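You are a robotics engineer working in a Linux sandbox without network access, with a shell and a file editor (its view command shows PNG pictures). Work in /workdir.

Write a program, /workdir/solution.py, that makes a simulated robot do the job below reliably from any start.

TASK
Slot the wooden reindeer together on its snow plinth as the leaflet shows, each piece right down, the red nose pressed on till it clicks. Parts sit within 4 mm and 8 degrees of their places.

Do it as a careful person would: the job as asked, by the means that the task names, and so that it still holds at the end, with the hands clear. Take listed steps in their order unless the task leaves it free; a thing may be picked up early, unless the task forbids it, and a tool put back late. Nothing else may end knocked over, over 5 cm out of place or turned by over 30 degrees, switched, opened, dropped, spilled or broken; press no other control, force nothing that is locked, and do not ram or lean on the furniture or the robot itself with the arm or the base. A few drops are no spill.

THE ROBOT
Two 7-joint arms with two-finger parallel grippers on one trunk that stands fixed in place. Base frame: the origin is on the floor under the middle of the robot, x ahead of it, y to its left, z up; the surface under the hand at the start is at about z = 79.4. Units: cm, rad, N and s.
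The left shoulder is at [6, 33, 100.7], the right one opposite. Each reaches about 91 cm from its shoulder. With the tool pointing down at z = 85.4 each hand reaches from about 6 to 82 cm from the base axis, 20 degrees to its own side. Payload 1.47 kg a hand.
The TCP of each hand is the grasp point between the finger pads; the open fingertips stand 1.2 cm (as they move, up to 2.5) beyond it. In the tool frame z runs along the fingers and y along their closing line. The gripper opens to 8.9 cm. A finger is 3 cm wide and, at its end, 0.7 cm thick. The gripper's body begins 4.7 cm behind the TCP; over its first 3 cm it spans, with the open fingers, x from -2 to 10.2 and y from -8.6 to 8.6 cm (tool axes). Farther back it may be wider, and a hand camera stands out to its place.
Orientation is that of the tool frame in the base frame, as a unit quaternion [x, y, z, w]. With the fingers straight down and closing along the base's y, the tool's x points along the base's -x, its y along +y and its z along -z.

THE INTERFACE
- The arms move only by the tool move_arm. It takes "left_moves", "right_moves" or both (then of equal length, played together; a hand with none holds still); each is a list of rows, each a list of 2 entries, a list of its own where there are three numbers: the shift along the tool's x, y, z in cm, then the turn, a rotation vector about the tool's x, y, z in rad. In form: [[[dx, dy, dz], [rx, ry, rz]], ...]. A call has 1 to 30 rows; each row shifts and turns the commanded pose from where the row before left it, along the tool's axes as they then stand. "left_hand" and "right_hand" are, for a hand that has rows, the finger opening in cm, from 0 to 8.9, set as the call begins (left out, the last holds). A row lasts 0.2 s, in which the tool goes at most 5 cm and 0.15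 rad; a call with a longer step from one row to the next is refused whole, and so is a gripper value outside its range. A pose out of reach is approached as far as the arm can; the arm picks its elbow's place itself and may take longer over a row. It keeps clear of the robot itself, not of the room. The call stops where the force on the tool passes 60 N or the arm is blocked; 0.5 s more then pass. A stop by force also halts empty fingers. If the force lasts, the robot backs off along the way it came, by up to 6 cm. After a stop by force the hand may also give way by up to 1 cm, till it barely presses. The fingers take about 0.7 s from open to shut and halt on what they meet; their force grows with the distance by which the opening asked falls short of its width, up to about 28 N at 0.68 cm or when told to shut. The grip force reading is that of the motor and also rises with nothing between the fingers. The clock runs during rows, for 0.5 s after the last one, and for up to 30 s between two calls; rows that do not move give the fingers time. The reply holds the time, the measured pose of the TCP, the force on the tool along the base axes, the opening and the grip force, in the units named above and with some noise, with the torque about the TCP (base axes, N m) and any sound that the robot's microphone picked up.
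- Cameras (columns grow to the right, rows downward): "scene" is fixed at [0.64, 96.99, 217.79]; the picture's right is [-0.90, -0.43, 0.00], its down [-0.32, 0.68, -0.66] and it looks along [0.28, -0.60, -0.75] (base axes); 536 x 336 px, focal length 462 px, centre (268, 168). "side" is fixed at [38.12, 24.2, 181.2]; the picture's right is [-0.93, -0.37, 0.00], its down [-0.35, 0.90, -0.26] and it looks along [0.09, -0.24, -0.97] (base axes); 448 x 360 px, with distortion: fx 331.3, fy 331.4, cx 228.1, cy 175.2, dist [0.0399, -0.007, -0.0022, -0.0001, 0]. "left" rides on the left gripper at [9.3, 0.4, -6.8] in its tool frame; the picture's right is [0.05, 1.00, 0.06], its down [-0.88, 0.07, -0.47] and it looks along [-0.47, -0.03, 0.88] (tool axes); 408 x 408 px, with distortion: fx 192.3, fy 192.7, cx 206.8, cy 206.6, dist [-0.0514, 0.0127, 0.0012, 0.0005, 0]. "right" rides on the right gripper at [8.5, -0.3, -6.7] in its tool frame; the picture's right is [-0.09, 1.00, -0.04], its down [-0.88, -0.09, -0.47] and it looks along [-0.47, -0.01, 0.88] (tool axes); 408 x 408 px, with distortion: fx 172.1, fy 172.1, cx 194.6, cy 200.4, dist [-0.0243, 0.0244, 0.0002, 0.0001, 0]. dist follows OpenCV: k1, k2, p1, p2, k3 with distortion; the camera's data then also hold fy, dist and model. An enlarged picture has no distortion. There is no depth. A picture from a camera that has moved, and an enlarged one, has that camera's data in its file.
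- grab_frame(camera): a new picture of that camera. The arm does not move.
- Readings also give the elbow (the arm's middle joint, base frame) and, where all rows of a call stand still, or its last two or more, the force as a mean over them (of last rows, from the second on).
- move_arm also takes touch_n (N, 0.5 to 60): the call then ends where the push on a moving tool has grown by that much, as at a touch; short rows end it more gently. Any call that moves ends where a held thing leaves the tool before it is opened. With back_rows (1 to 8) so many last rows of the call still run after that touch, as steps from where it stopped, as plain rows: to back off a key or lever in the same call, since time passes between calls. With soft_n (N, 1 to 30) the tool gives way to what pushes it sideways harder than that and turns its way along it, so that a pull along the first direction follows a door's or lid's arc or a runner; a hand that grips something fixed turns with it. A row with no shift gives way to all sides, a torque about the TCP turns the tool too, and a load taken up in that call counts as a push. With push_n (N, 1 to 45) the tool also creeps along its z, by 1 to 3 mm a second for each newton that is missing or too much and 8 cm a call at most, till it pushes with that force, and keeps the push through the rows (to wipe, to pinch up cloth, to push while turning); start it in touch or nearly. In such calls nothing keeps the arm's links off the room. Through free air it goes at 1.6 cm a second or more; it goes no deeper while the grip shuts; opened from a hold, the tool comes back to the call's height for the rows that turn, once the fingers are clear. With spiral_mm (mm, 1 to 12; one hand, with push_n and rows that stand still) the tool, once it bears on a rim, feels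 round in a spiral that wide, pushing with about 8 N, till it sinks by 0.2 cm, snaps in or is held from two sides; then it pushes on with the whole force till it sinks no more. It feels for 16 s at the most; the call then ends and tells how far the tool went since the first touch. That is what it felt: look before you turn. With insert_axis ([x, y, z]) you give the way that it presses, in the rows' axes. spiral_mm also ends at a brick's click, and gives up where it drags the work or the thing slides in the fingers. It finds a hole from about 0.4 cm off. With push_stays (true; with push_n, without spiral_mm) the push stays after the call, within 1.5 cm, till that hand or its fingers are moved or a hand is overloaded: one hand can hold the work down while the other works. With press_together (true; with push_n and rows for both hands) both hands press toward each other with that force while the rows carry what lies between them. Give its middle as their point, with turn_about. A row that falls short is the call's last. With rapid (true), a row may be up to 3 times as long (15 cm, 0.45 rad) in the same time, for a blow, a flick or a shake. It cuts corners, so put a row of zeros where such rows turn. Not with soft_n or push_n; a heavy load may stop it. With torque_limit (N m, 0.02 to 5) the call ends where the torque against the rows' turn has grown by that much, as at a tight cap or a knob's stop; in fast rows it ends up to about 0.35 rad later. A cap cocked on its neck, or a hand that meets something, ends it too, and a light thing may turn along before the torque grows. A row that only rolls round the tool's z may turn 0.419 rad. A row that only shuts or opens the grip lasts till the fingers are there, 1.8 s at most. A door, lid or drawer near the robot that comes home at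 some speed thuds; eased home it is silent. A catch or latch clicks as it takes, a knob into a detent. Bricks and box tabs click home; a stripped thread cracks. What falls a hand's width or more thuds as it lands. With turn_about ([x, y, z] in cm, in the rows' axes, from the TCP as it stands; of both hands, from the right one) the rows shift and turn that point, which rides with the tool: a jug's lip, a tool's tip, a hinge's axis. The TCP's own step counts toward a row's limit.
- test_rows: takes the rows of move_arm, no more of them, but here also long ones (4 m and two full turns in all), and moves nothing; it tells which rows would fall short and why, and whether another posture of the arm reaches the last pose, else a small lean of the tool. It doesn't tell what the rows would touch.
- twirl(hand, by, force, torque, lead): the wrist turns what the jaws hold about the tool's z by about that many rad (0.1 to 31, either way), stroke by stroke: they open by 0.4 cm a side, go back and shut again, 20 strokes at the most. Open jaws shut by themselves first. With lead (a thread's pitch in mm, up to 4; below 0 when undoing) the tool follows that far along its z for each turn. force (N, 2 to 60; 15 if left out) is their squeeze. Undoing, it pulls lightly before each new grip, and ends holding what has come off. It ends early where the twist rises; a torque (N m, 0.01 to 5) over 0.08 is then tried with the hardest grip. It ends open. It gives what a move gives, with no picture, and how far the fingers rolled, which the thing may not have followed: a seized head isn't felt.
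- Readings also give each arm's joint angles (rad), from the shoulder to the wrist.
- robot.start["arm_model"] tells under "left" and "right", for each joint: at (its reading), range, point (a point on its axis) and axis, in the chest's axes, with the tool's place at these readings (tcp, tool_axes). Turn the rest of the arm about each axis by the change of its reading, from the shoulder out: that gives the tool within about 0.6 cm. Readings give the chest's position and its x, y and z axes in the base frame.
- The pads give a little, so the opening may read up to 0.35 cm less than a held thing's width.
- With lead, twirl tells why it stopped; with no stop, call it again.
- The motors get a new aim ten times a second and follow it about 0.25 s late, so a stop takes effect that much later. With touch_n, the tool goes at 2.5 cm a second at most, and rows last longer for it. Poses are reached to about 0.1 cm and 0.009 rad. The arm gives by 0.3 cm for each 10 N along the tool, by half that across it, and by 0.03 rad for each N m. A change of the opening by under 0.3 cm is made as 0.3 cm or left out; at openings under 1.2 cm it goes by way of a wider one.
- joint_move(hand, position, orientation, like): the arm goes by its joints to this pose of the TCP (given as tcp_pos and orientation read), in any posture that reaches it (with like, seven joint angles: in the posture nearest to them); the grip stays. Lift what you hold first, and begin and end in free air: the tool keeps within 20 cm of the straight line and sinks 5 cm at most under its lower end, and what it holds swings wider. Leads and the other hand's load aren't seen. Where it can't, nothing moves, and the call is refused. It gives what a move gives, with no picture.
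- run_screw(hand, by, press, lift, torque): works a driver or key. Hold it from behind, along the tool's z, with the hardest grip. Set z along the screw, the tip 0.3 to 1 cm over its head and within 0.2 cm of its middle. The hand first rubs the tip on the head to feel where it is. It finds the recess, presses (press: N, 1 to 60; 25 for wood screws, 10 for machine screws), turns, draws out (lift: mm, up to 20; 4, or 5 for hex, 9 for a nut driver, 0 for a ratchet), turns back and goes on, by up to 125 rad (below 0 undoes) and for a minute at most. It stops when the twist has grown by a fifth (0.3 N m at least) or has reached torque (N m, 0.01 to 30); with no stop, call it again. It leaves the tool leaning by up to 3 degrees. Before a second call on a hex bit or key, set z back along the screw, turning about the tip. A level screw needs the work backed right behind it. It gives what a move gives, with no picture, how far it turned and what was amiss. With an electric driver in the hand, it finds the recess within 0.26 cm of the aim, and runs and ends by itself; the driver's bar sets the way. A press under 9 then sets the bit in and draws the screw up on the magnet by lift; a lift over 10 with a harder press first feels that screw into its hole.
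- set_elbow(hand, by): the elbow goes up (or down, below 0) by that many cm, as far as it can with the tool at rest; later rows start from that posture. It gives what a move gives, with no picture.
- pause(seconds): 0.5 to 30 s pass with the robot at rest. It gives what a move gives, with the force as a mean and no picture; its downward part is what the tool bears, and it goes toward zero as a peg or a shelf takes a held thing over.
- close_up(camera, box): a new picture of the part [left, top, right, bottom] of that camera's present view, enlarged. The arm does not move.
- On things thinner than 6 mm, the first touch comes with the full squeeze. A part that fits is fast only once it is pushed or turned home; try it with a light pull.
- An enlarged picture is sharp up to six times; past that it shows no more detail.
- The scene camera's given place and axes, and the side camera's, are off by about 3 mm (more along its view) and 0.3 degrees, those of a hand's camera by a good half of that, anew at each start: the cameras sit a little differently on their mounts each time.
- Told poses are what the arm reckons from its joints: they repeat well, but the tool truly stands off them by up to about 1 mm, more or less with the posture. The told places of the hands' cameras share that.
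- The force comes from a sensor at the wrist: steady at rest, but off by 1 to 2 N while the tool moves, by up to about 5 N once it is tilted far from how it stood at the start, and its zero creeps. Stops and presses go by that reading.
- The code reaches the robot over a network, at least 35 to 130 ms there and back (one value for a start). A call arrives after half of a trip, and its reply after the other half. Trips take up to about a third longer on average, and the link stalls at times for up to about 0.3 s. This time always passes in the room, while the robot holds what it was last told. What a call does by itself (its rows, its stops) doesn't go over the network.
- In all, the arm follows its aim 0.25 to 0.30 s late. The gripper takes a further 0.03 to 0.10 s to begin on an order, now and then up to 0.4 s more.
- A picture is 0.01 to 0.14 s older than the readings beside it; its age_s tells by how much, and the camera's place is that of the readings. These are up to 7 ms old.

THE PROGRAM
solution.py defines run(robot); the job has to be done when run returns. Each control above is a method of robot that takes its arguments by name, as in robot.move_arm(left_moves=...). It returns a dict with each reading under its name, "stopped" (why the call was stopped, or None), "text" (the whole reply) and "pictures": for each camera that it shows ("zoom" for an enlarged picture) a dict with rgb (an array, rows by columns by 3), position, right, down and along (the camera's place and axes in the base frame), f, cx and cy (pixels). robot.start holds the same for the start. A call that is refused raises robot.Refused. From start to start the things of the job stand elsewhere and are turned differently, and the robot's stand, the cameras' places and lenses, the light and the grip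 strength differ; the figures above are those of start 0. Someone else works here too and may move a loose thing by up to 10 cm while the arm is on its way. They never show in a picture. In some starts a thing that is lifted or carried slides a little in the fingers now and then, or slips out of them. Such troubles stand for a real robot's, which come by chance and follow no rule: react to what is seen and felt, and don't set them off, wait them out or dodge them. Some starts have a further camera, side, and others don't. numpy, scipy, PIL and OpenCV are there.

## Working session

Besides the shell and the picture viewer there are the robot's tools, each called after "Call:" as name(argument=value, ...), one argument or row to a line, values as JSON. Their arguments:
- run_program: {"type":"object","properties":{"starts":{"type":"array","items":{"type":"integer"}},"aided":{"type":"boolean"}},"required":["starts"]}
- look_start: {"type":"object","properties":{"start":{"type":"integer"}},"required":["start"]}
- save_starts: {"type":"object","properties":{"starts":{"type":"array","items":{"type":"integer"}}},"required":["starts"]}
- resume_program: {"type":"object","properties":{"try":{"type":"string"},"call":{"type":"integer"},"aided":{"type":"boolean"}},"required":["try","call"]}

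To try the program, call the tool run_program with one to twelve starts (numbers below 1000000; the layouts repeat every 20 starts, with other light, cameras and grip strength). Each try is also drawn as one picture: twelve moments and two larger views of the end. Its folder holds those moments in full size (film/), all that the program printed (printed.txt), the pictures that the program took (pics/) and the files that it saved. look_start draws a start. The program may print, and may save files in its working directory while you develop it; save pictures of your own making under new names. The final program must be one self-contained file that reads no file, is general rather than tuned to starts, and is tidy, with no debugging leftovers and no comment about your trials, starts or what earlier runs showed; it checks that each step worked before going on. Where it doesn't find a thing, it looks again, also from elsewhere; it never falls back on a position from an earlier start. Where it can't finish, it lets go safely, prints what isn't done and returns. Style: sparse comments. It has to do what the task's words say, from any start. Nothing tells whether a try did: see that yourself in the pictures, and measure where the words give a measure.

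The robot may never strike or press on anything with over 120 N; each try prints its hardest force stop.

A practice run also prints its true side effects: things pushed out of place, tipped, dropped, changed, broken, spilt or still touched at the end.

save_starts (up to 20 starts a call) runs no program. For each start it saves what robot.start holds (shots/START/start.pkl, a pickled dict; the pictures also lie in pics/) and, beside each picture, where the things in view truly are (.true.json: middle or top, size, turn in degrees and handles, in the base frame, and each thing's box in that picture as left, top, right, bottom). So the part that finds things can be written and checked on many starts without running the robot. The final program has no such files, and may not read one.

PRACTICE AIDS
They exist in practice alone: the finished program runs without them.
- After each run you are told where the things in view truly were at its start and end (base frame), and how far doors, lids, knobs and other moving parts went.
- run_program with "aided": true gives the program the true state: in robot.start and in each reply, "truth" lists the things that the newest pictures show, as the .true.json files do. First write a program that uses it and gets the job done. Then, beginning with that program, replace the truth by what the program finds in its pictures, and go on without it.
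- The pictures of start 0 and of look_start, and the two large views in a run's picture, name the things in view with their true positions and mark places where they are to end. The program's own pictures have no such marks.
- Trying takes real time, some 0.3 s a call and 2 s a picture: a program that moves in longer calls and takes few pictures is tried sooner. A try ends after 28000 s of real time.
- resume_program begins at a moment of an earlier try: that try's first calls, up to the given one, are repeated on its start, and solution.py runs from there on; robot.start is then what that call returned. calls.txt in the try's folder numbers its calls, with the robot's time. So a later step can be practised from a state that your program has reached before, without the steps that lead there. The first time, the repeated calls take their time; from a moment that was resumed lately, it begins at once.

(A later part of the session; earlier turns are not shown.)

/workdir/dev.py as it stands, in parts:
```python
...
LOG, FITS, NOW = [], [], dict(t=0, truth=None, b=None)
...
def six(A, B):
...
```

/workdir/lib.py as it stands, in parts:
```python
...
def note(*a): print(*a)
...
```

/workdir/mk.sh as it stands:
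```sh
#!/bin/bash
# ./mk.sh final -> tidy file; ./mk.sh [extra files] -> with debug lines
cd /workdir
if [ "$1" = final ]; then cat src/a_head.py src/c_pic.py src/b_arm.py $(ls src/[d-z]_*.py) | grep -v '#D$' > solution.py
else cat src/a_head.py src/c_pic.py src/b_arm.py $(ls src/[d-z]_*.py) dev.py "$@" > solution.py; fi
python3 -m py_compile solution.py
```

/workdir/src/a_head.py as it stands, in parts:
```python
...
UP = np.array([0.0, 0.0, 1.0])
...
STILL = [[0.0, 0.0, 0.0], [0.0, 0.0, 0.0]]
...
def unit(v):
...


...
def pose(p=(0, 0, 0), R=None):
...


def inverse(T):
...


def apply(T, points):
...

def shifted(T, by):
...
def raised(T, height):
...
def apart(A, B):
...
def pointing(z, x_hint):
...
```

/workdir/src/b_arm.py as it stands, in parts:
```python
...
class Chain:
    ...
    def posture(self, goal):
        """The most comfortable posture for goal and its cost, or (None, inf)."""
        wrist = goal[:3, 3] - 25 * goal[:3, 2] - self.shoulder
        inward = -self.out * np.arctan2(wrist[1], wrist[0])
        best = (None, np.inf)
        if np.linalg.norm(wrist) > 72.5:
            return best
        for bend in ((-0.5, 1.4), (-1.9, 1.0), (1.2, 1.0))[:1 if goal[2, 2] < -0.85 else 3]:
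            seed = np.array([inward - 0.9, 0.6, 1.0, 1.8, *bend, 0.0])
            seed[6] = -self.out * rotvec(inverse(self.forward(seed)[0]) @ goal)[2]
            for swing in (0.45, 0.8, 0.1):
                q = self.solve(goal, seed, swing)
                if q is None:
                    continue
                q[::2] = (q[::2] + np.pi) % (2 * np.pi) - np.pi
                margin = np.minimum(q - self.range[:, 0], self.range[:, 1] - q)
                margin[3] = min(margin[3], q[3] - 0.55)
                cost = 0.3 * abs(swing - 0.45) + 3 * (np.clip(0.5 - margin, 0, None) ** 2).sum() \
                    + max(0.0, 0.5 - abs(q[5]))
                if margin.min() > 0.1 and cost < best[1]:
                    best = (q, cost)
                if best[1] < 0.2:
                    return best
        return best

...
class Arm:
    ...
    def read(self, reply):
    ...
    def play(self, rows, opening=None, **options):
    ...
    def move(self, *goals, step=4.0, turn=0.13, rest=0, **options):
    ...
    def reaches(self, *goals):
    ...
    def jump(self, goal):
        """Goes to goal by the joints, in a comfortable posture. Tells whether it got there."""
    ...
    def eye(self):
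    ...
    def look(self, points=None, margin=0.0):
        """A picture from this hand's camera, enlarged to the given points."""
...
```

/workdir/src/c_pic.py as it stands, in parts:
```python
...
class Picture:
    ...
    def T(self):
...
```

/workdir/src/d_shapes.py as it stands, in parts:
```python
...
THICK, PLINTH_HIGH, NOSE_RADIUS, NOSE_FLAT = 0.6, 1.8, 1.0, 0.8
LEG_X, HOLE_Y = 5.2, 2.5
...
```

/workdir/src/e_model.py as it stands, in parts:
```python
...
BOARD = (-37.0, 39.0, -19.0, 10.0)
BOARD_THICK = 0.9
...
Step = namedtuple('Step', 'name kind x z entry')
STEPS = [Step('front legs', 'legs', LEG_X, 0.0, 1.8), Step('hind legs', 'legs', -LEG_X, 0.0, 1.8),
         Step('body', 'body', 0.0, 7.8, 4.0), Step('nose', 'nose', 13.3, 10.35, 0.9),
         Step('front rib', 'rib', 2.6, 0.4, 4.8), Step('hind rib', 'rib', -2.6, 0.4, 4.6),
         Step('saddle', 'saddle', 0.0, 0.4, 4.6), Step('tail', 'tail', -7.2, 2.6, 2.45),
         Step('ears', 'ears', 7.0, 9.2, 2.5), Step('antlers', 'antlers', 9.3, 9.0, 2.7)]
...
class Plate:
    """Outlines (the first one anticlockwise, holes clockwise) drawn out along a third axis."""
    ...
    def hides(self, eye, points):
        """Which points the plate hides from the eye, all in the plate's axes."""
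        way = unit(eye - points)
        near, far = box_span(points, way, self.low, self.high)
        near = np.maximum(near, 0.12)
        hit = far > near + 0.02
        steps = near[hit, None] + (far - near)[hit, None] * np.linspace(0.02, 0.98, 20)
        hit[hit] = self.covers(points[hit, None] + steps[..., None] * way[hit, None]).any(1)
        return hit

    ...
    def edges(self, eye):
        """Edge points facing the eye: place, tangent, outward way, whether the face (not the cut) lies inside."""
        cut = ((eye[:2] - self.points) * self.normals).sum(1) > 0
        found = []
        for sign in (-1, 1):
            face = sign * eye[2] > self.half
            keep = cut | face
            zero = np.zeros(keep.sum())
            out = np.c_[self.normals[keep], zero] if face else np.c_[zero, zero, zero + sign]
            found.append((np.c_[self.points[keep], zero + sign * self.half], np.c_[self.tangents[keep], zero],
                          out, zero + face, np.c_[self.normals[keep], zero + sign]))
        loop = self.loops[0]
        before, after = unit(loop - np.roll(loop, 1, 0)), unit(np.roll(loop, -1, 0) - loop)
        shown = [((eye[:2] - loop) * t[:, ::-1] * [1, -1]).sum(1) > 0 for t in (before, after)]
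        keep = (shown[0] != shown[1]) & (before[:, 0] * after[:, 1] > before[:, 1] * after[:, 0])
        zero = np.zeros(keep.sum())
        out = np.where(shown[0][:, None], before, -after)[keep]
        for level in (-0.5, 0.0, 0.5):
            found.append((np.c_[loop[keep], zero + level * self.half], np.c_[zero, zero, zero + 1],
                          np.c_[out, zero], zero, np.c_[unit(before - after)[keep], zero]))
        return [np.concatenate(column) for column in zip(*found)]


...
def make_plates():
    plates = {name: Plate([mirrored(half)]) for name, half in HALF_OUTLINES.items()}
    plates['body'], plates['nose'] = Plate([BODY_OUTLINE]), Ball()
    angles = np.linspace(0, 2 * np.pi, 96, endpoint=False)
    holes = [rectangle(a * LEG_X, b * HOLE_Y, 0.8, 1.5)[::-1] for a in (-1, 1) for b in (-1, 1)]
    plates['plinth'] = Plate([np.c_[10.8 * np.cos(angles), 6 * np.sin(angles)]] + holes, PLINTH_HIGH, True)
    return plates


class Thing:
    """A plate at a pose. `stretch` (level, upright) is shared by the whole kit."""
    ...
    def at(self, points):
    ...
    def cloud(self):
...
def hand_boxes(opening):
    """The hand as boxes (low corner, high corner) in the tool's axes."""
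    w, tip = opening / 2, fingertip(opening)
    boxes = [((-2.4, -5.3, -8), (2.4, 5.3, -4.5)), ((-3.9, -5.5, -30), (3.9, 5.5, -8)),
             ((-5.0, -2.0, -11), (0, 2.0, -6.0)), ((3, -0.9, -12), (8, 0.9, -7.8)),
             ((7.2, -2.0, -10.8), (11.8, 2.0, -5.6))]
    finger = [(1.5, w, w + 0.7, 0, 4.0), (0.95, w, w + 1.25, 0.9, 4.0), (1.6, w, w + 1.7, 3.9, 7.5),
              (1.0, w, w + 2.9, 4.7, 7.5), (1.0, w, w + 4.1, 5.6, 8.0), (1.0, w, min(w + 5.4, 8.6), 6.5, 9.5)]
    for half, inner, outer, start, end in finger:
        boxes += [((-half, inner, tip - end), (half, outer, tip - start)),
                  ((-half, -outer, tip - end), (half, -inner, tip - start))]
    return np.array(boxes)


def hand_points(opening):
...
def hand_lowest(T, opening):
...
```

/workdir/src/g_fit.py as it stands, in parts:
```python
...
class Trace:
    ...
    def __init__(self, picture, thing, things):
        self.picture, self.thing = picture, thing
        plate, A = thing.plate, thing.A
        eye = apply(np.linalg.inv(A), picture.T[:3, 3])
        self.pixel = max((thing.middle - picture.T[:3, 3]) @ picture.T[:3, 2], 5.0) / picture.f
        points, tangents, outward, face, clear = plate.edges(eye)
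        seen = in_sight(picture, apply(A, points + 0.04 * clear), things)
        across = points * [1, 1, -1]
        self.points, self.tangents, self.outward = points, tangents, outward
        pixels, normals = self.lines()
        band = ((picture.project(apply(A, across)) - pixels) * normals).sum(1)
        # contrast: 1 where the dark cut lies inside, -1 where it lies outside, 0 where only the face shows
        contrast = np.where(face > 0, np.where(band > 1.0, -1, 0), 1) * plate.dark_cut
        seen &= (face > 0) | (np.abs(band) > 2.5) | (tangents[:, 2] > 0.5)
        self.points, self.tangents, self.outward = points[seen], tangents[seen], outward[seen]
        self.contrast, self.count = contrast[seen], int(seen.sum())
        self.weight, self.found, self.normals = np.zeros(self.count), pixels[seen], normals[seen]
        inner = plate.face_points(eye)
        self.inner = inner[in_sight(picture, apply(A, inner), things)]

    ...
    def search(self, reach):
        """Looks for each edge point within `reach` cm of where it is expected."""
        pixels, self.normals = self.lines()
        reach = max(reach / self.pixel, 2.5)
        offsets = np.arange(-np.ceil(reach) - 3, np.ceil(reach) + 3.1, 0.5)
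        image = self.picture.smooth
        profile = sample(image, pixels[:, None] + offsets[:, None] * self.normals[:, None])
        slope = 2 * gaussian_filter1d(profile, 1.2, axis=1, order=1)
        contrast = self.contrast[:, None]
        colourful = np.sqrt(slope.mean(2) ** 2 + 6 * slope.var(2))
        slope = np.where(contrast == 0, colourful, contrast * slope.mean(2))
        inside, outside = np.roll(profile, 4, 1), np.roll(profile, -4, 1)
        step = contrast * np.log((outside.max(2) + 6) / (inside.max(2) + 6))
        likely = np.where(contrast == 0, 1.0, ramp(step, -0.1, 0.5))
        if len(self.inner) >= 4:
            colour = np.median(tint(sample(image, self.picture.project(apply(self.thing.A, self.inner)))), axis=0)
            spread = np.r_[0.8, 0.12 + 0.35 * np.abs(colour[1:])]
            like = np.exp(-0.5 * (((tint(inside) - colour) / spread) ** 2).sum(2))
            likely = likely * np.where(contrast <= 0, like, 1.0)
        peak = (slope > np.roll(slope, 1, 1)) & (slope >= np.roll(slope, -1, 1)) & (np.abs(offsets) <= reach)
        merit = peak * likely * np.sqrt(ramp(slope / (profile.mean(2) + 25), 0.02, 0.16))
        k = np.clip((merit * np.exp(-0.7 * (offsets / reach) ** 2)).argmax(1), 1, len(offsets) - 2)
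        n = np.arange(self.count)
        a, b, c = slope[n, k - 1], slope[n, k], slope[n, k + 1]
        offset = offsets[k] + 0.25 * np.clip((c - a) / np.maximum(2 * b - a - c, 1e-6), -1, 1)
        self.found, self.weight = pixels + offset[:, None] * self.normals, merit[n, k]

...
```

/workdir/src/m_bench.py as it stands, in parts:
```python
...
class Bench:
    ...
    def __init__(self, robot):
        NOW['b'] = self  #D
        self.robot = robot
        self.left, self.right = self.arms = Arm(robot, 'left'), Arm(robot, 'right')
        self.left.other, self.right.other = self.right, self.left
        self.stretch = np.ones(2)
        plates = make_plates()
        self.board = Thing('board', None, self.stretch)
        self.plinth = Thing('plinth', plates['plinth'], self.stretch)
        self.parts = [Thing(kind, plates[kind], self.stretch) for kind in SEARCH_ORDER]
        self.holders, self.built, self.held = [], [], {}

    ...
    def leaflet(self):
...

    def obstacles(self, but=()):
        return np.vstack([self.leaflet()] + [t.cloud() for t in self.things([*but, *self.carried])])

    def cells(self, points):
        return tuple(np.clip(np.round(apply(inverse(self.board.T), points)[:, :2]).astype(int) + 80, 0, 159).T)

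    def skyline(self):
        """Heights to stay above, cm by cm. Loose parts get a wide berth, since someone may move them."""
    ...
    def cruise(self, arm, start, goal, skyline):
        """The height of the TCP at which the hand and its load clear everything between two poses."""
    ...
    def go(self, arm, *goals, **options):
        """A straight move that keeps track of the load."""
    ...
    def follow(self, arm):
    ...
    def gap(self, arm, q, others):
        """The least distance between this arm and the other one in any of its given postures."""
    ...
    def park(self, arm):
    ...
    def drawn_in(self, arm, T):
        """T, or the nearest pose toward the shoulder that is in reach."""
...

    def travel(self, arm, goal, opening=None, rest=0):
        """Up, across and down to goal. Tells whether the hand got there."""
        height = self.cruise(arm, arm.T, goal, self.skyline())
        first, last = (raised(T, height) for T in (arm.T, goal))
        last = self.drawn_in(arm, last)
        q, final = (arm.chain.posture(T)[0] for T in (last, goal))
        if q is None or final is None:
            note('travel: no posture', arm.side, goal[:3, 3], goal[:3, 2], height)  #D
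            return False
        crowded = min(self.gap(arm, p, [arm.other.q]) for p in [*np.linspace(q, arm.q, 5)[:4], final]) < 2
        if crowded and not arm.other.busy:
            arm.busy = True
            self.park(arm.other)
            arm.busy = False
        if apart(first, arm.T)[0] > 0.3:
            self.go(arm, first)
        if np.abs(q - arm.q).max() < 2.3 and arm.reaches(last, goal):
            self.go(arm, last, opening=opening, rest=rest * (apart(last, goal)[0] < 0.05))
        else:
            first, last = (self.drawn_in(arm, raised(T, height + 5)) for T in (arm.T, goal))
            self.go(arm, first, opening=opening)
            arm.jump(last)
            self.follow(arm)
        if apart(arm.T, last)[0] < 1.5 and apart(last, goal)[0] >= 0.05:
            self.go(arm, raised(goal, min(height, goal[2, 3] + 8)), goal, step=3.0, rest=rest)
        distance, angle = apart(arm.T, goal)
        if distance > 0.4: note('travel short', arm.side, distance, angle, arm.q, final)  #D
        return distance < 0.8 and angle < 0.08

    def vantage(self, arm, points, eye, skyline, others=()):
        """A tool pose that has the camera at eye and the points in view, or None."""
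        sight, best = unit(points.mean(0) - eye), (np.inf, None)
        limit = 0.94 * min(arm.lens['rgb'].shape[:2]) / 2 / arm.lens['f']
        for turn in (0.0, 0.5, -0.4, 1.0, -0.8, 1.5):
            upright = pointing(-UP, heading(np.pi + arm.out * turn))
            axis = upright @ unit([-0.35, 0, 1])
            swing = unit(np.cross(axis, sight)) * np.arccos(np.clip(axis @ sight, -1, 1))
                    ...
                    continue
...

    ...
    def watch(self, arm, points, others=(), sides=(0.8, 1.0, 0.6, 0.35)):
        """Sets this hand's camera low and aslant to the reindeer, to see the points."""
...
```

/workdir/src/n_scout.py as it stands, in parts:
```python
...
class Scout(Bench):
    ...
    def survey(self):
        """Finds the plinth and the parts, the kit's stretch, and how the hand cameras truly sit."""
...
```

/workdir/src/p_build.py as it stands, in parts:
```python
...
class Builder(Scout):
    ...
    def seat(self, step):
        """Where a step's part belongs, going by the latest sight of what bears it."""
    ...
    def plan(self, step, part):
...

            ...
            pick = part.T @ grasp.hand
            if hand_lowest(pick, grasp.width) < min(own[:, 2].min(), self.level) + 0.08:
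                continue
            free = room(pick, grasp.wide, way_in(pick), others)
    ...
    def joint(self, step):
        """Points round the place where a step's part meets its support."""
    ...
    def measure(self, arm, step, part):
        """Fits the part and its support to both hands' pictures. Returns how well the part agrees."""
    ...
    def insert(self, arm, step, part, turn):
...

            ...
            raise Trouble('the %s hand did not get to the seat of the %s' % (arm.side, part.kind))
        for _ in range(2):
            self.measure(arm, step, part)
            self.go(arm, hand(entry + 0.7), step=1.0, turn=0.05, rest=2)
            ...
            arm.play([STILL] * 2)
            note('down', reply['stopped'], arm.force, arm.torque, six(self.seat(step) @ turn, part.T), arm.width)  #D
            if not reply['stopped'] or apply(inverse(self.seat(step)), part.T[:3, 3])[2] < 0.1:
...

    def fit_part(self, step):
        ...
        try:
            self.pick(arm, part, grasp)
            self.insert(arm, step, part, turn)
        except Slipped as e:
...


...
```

View /workdir/v/a.png

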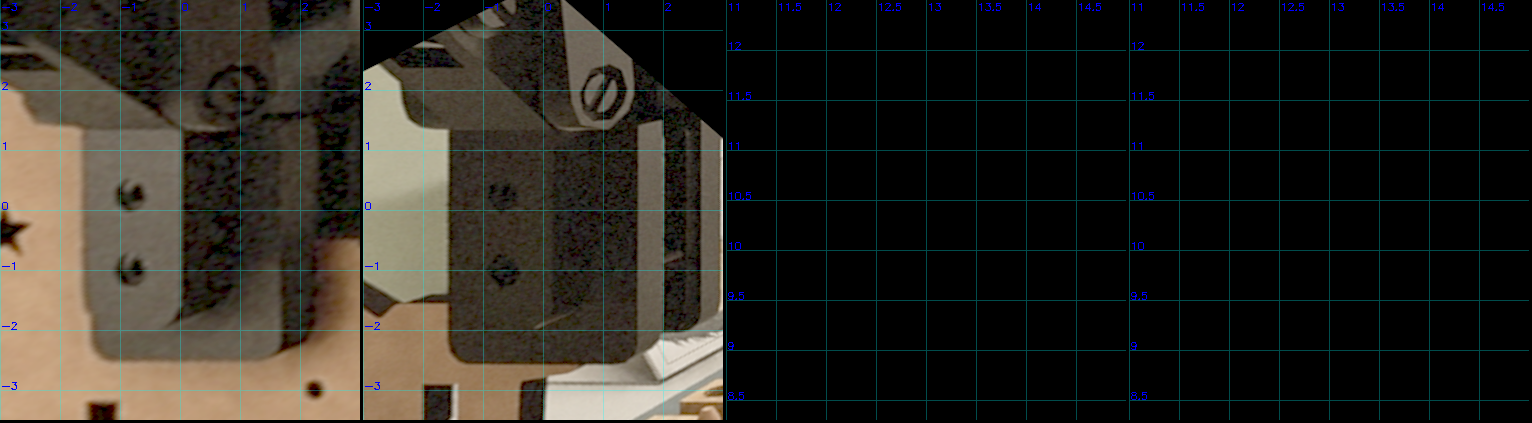

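```bash
cd /workdir && cat > ed.py <<'E'
def sub(f,*pairs):
    f='src/'+f+'.py' if '.' not in f else f
    s=open(f).read()
    for a,b in zip(pairs[::2],pairs[1::2]):
        assert s.count(a)==1,(f,s.count(a),a)
        s=s.replace(a,b)
    open(f,'w').write(s)
def span(f,a,b,new):
    f='src/'+f+'.py' if '.' not in f else f
    s=open(f).read();i=s.index(a);j=s.index(b,i+1) if b else len(s)
    open(f,'w').write(s[:i]+new+s[j:])
E
python3 - <<'E'
from ed import *
sub('e_model',"            face = sign * eye[2] > self.half\n","            face = sign * eye[2] > self.half + 0.05 * np.linalg.norm(eye - (self.low + self.high) / 2)\n",
"'legs', LEG_X, 0.0, 1.8)","'legs', LEG_X, 0.6, 1.2)","-LEG_X, 0.0, 1.8)","-LEG_X, 0.6, 1.2)","0.0, 7.8, 4.0)","0.0, 7.8, 4.0)",
"        near = np.maximum(near, 0.12)\n","        near = np.maximum(near, 0.0)\n",
"(1.5, w, w + 0.7, 0, 4.0)","(1.55, w, w + 0.7, 0, 4.0)")
sub('g_fit',"points + 0.04 * clear","points + 0.06 * clear",
"""        seen &= (face > 0) | (np.abs(band) > 2.5) | (tangents[:, 2] > 0.5)
""","""        seen &= (face > 0) | (np.abs(band) > 2.5) | (tangents[:, 2] > 0.5)
        # edges that run toward the eye are thinned out in step with their foreshortening
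        seen &= np.arange(len(seen)) * 0.618 % 1 < np.linalg.norm(np.cross(tangents, unit(eye - points)), axis=1)
""",
"""        reach = max(reach / self.pixel, 2.5)
        offsets = np.arange(-np.ceil(reach) - 3, np.ceil(reach) + 3.1, 0.5)
""","""        grain = max(1.0, 0.035 / self.pixel)
        reach = max(reach / self.pixel, 2.5 * grain)
        offsets = grain * np.arange(-np.ceil(reach / grain) - 3, np.ceil(reach / grain) + 3.1, 0.5)
""","offsets[k] + 0.25 * np.clip","offsets[k] + 0.25 * grain * np.clip")
sub('b_arm',"margin[3] = min(margin[3], q[3] - 0.55)","margin[3] = min(2.9 - q[3], q[3] - 0.55)")
span('m_bench','    def obstacles(self','    def cells(','''    def floor(self, points):
        """The height of the table, the board or the plinth under the points."""
        u, v, _ = (apply(inverse(self.board.T), points) / self.stretch[0]).T
        off_board = (u < BOARD[0]) | (u > BOARD[1]) | (v < BOARD[2]) | (v > BOARD[3])
        u, v, _ = (apply(inverse(self.plinth.T), points) / self.stretch[0] / self.plinth.plate.high).T
        return self.level + self.stretch[1] * (PLINTH_HIGH * (np.hypot(u, v) < 1) - BOARD_THICK * off_board)

    def obstacles(self, but=()):
        """Points on all that a hand could meet. What a part may lie on is given a little low, to be come near."""
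        low = np.vstack([self.board.cloud(), self.plinth.cloud()] + [thing.cloud() for thing in self.holders])
        parts = [part.cloud() for part in self.parts if part.T is not None and part not in but]
        return np.vstack([self.leaflet(), low - 0.17 * UP] + parts)

''')
span('m_bench','    def travel(self','    def vantage(','''    def glide(self, arm, goal, **options):
        if arm.reaches(goal):
            self.go(arm, goal, **options)
        return apart(arm.T, goal)[0] < 1 and apart(arm.T, goal)[1] < 0.1

    def swing(self, arm, goal, height, **options):
        """Crosses by the joints, with room to sag on the way."""
        first, last = (self.drawn_in(arm, raised(T, height + 5)) for T in (arm.T, goal))
        if apart(arm.T, first)[0] > 0.3:
            self.go(arm, first)
        there = arm.jump(last)
        self.follow(arm)
        return there and self.glide(arm, goal, **options)

    def make_way(self, arm):
        """Sends the other hand aside, unless it is at work."""
        if not arm.other.busy:
            was_busy, arm.busy = arm.busy, True
            self.park(arm.other)
            arm.busy = was_busy

    def travel(self, arm, goal, opening=None, rest=0):
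        """Up, across and down to goal. Tells whether the hand got there."""
        height = self.cruise(arm, arm.T, goal, self.skyline())
        first, last = raised(arm.T, height), self.drawn_in(arm, raised(goal, height))
        q, final = (arm.chain.posture(T)[0] for T in (last, goal))
        if q is None or final is None:
            note('travel: no posture', arm.side, goal[:3, 3], goal[:3, 2], height)  #D
            return False
        if min(self.gap(arm, p, [arm.other.q]) for p in [*np.linspace(q, arm.q, 5)[:4], final]) < 1:
            note('crowded', arm.side)  #D
            self.make_way(arm)
        if apart(first, arm.T)[0] > 0.3:
            self.go(arm, first)
        sinks = apart(last, goal)[0] > 0.05
        options = dict(opening=opening, rest=0 if sinks else rest)
        straight = np.abs(q - arm.q).max() < (3.2 if arm in self.held else 2.2)
        if not (straight and self.glide(arm, last, **options) or self.swing(arm, last, height, **options)):
            self.make_way(arm)
            if not (self.glide(arm, last, **options) or self.swing(arm, last, height + 5, **options)):
                note('travel failed', arm.side, arm.q, q)  #D
                return False
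        if sinks:
            self.go(arm, raised(goal, min(height, goal[2, 3] + 8)), goal, step=3.0, rest=rest)
        distance, angle = apart(arm.T, goal)
        if distance > 0.4: note('travel short', arm.side, distance, angle, arm.q, final)  #D
        return distance < 0.8 and angle < 0.08

''')
sub('m_bench',"self.board = Thing('board', None, self.stretch)","self.board = Thing('board', plates['board'], self.stretch)")
sub('e_model',"    return plates\n","""    plates['board'] = Plate([[(BOARD[i], BOARD[j]) for i, j in ((0, 2), (1, 2), (1, 3), (0, 3))]], BOARD_THICK, True, 0.3)
    plates['board'].frame = pose(-UP * BOARD_THICK / 2)
    return plates
""")
sub('p_build',"""            if hand_lowest(pick, grasp.width) < min(own[:, 2].min(), self.level) + 0.08:
""","""            points = apply(pick, hand_points(grasp.width))
            if (points[:, 2] - self.floor(points)).min() < 0.08:
""","""        for _ in range(2):
            self.measure""","""        if apart(arm.other.T, self.watching)[0] > 1:
            self.watch(arm.other, self.joint(step), [arm.q])
        for _ in range(2):
            self.measure""","""        try:
            self.pick""","""        self.watching = arm.other.T
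        try:
            self.pick""","note('down', reply['stopped'], ","note('down', ")
E
cat > ex.py <<'E'
def tr(name):
    return [(t['centre'], t['yaw'], t['tilt']) for t in NOW['truth'] if t['name'] == name]
_insert = Builder.insert
def insert(self, arm, step, part, turn):
    if step.kind == 'nose':
        hand = lambda h: self.seat(step) @ pose(UP * h) @ turn @ inverse(self.held[arm][1])
        self.travel(arm, hand(2.9), rest=2)
        if apart(arm.other.T, self.watching)[0] > 1: self.watch(arm.other, self.joint(step), [arm.q])
        for _ in range(2):
            self.measure(arm, step, part); self.go(arm, hand(1.6), step=1.0, rest=2)
        self.go(arm, hand(-0.5), step=0.15, touch_n=3)
        note('first touch', six(self.seat(step) @ turn, part.T))
        self.measure(arm, step, part)
        for f in (3, 6, 10, 15, 20, 26):
            r = arm.play([STILL] * 5, push_n=f); self.follow(arm)
            note('push', f, arm.force, six(self.seat(step) @ turn, part.T), r['text'][-200:].replace('\n', '|') if f == 6 else '')
            self.measure(arm, step, part); note(tr('red nose'), tr('reindeer body'), tr('snow plinth'))
        return
    _insert(self, arm, step, part, turn)
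    if step.name == 'front legs':
        for f in (15, 30):
            r = arm.play([STILL] * 5, push_n=f); self.follow(arm)
            note('push', f, arm.force, six(self.seat(step) @ turn, part.T))
        self.measure(arm, step, part); note(tr('pair of legs'))
Builder.insert = insert
def _run(robot):
    b = Builder(robot); b.survey()
    a = b.left; R = pointing(-UP, -b.board.T[:3, 1])
    b.travel(a, pose(b.board.at([-12.6, 0, 0]) + UP * 3.1, R), 0.0)
    a.move(shifted(a.T, b.board.T[:3, 0] * 1.2), step=0.2, touch_n=8); note('pushed', six(b.board.T, a.T))
    a.move(shifted(a.T, -b.board.T[:3, 0] * 1.2)); a.look(); note(tr('snow plinth'))
    for step in STEPS[:4]: b.fit_part(step)
    for arm in b.arms: b.park(arm)
E
./mk.sh ex.py
```

```text
(no output)
```

Call:
run_program(
  starts=[5,3,1,12],
  aided=true,
)

```text
start 5: the program ran to its end; ended at 259 s after 194 calls; force stops 0; side effects: none; picture: runs/009_start5/film.png
truly, at the start (base frame, cm): pair of legs middle [54.5, 25.0, 88.5], turned -98.0 degrees; pair of legs middle [52.8, 12.6, 88.5], turned 132.0 degrees; reindeer rib middle [43.8, 26.8, 85.5], turned 81.0 degrees; reindeer rib middle [41.7, 15.9, 85.5], turned 81.0 degrees; red saddle middle [35.6, 22.0, 85.8], turned 81.0 degrees; white tail middle [28.7, -17.8, 85.4], turned 81.0 degrees; pair of ears middle [26.7, -31.1, 84.4], turned 81.0 degrees; pair of antlers middle [38.6, -25.3, 87.4], turned 98.0 degrees; reindeer body middle [46.5, -28.6, 88.4], turned -99.0 degrees; red nose middle [25.3, -12.8, 83.5], turned -179.0 degrees; snow plinth middle [44.9, -3.7, 83.5], turned -99.0 degrees; reindeer board middle [40.4, -4.0, 82.8], turned -99.0 degrees; reindeer leaflet middle [69.4, -4.4, 95.3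], turned -90.0 degrees
truly, at the end (base frame, cm): pair of legs middle [46.1, 8.1, 90.3], turned -5.0 degrees; pair of legs middle [45.3, -1.8, 90.3], turned 176.0 degrees; reindeer rib middle [44.4, 34.1, 85.5], turned 81.0 degrees; reindeer rib middle [42.4, 23.1, 85.5], turned 81.0 degrees; red saddle middle [36.2, 29.2, 85.8], turned 82.0 degrees; white tail middle [29.8, -10.7, 85.4], turned 82.0 degrees; pair of ears middle [27.9, -24.1, 84.4], turned 82.0 degrees; pair of antlers middle [39.8, -18.1, 87.4], turned 99.0 degrees; reindeer body middle [45.5, 0.3, 98.0], turned -95.0 degrees; red nose middle [44.7, -9.8, 103.5], turned 177.0 degrees; brass candle cup middle [50.4, -60.4, 84.2], turned -140.0 degrees; brass candle cup middle [56.7, -59.8, 84.2], turned -128.0 degrees; beeswax candle middle [64.1, -58.5, 86.9], turned -99.0 degrees; reindeer board middle [41.4, 3.2, 82.8], turned -98.0 degrees; snow plinth middle [45.5, 2.5, 83.5], turned -97.0 degrees

start 3: the program ran to its end; ended at 214 s after 146 calls; force stops 0; side effects: the hand isn't clear of deer body; picture: runs/009_start3/film.png
truly, at the start (base frame, cm): pair of legs middle [64.3, 23.5, 78.8], turned 93.0 degrees; pair of legs middle [64.6, 15.8, 78.8], turned 157.0 degrees; reindeer rib middle [55.6, 26.7, 76.1], turned 95.0 degrees; reindeer rib middle [54.2, 17.4, 76.1], turned 89.0 degrees; red saddle middle [47.9, 21.8, 76.4], turned 83.0 degrees; white tail middle [42.0, -17.5, 76.0], turned 83.0 degrees; pair of ears middle [41.9, -29.8, 75.1], turned 77.0 degrees; pair of antlers middle [49.9, -26.1, 77.9], turned 83.0 degrees; reindeer body middle [59.7, -27.7, 78.8], turned -97.0 degrees; red nose middle [36.8, -12.6, 73.5], turned 140.0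 degrees; reindeer board middle [53.2, -3.7, 73.7], turned -97.0 degrees; snow plinth middle [57.6, -3.3, 74.3], turned -97.0 degrees; reindeer leaflet middle [83.2, -9.9, 85.3], turned -103.0 degrees
truly, at the end (base frame, cm): pair of legs middle [58.3, 0.7, 79.4], turned 173.0 degrees; pair of legs middle [57.1, -9.0, 79.4], turned 173.0 degrees; reindeer rib middle [55.6, 26.7, 76.1], turned 95.0 degrees; reindeer rib middle [54.2, 17.4, 76.1], turned 89.0 degrees; red saddle middle [47.9, 21.8, 76.4], turned 83.0 degrees; white tail middle [42.0, -17.5, 76.0], turned 83.0 degrees; pair of ears middle [41.9, -29.9, 75.1], turned 77.0 degrees; pair of antlers middle [49.9, -26.1, 77.9], turned 83.0 degrees; reindeer body middle [57.4, -6.9, 86.5], turned -97.0 degrees; red nose middle [36.8, -12.6, 73.5], turned 140.0 degrees; snow plinth middle [57.7, -4.1, 74.3], turned -97.0 degrees; reindeer board middle [53.3, -3.7, 73.7], turned -97.0 degrees; reindeer leaflet middle [83.2, -9.9, 85.3], turned -103.0 degrees
Traceback (most recent call last):
  File "solution.py", line 1470, in run
    try: _run(robot)
         ~~~~^^^^^^^
  File "solution.py", line 1504, in _run
    for step in STEPS[:4]: b.fit_part(step)
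                           ~~~~~~~~~~^^^^^^
  File "solution.py", line 1417, in fit_part
    arm, grasp, turn = self.plan(step, part)
                       ~~~~~~~~~^^^^^^^^^^^^
  File "solution.py", line 1343, in plan
    raise Trouble('no grasp was found for the %s' % part.kind)
<run_path>.Trouble: no grasp was found for the nose

start 1: the program ran to its end; ended at 270 s after 197 calls; force stops 1, the hardest at 60 N; side effects: none; picture: runs/009_start1/film.png
truly, at the start (base frame, cm): pair of legs middle [68.8, 27.5, 78.1], turned 6.0 degrees; pair of legs middle [65.3, 14.4, 78.1], turned 20.0 degrees; reindeer rib middle [57.5, 29.1, 75.3], turned 68.0 degrees; reindeer rib middle [56.3, 16.7, 75.3], turned 76.0 degrees; red saddle middle [48.8, 24.6, 75.6], turned 76.0 degrees; white tail middle [37.8, -14.8, 75.2], turned 76.0 degrees; pair of ears middle [36.3, -27.3, 74.3], turned 82.0 degrees; pair of antlers middle [46.8, -24.3, 77.1], turned 77.0 degrees; reindeer body middle [54.7, -27.4, 78.1], turned -104.0 degrees; red nose middle [41.3, -4.1, 73.5], turned -19.0 degrees; reindeer leaflet middle [82.1, -14.4, 84.7], turned -121.0 degrees; snow plinth middle [55.6, -2.2, 73.5], turned -104.0 degrees; reindeer board middle [51.1, -2.1, 72.9], turned -104.0 degrees; brass candle cup middle [55.6, -53.4, 74.2], turned -157.0 degrees; beeswax candle middle [66.6, -59.5, 77.1], turned -157.0 degrees; brass candle cup middle [59.3, -61.8, 74.2], turned -91.0 degrees
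truly, at the end (base frame, cm): pair of legs middle [52.0, 11.2, 72.9], turned 18.0 degrees; pair of legs middle [63.1, -19.5, 73.1], turned 118.0 degrees; reindeer rib middle [57.5, 29.1, 75.3], turned 68.0 degrees; reindeer rib middle [56.3, 16.7, 75.3], turned 76.0 degrees; red saddle middle [48.7, 24.7, 75.6], turned 76.0 degrees; white tail middle [37.8, -14.8, 75.2], turned 76.0 degrees; pair of ears middle [36.3, -27.3, 74.3], turned 82.0 degrees; pair of antlers middle [46.9, -24.2, 77.1], turned 77.0 degrees; reindeer body middle [50.6, -2.5, 73.4], turned -105.0 degrees; red nose middle [43.1, -11.1, 73.6], turned -93.0 degrees; brass candle cup middle [55.6, -53.4, 74.2], turned -157.0 degrees; brass candle cup middle [59.3, -61.8, 74.2], turned -91.0 degrees; beeswax candle middle [66.6, -59.5, 77.1], turned -157.0 degrees; brass candle cup middle [48.9, -70.4, 74.2], turned -131.0 degrees

start 12: the program ran to its end; ended at 122 s after 71 calls; force stops 0; side effects: none; picture: runs/009_start12/film.png
truly, at the start (base frame, cm): pair of legs middle [58.2, 13.1, 86.5], turned -167.0 degrees; pair of legs middle [57.2, 3.6, 86.5], turned 21.0 degrees; reindeer rib middle [49.4, 16.1, 83.5], turned 81.0 degrees; reindeer rib middle [45.0, 4.8, 83.5], turned 75.0 degrees; red saddle middle [37.0, 11.4, 83.8], turned 71.0 degrees; white tail middle [29.0, -30.3, 83.4], turned 86.0 degrees; pair of ears middle [31.0, -42.9, 82.4], turned 76.0 degrees; pair of antlers middle [37.2, -38.8, 85.4], turned 91.0 degrees; reindeer body middle [50.0, -41.6, 86.4], turned -99.0 degrees; red nose middle [26.3, -33.7, 81.5], turned -22.0 degrees; reindeer board middle [43.9, -15.7, 80.9], turned -99.0 degrees; snow plinth middle [48.5,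 -15.5, 81.5], turned -99.0 degrees; reindeer leaflet middle [79.3, -11.1, 93.7], turned -93.0 degrees
truly, at the end (base frame, cm): pair of legs middle [51.5, -8.2, 82.7], turned 166.0 degrees; pair of legs middle [57.4, 3.7, 86.5], turned 21.0 degrees; reindeer rib middle [49.4, 16.1, 83.5], turned 81.0 degrees; reindeer rib middle [45.0, 4.8, 83.5], turned 75.0 degrees; red saddle middle [37.0, 11.4, 83.8], turned 71.0 degrees; white tail middle [29.0, -30.3, 83.4], turned 86.0 degrees; pair of ears middle [31.0, -42.9, 82.4], turned 76.0 degrees; pair of antlers middle [37.2, -38.8, 85.4], turned 91.0 degrees; reindeer body middle [50.0, -41.6, 86.4], turned -99.0 degrees; red nose middle [26.3, -33.7, 81.5], turned -22.0 degrees; reindeer board middle [43.9, -15.7, 80.9], turned -99.0 degrees; snow plinth middle [48.4, -16.1, 81.5], turned -99.0 degrees; reindeer leaflet middle [79.3, -11.1, 93.7], turned -93.0 degrees
p in STEPS[:4]: b.fit_part(step)
                           ~~~~~~~~~~^^^^^^
  File "solution.py", line 1417, in fit_part
    arm, grasp, turn = self.plan(step, part)
                       ~~~~~~~~~^^^^^^^^^^^^
  File "solution.py", line 1312, in plan
    others, own, seat = self.obstacles([part]), part.cloud(), self.seat(step)
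                                                              ~~~~~~~~~^^^^^^
  File "solution.py", line 1298, in seat
    front, back = (legs.at([0, 0, 10.8]) for legs in self.placed('legs'))
    ^^^^^^^^^^^
ValueError: not enough values to unpack (expected 2, got 0)
```

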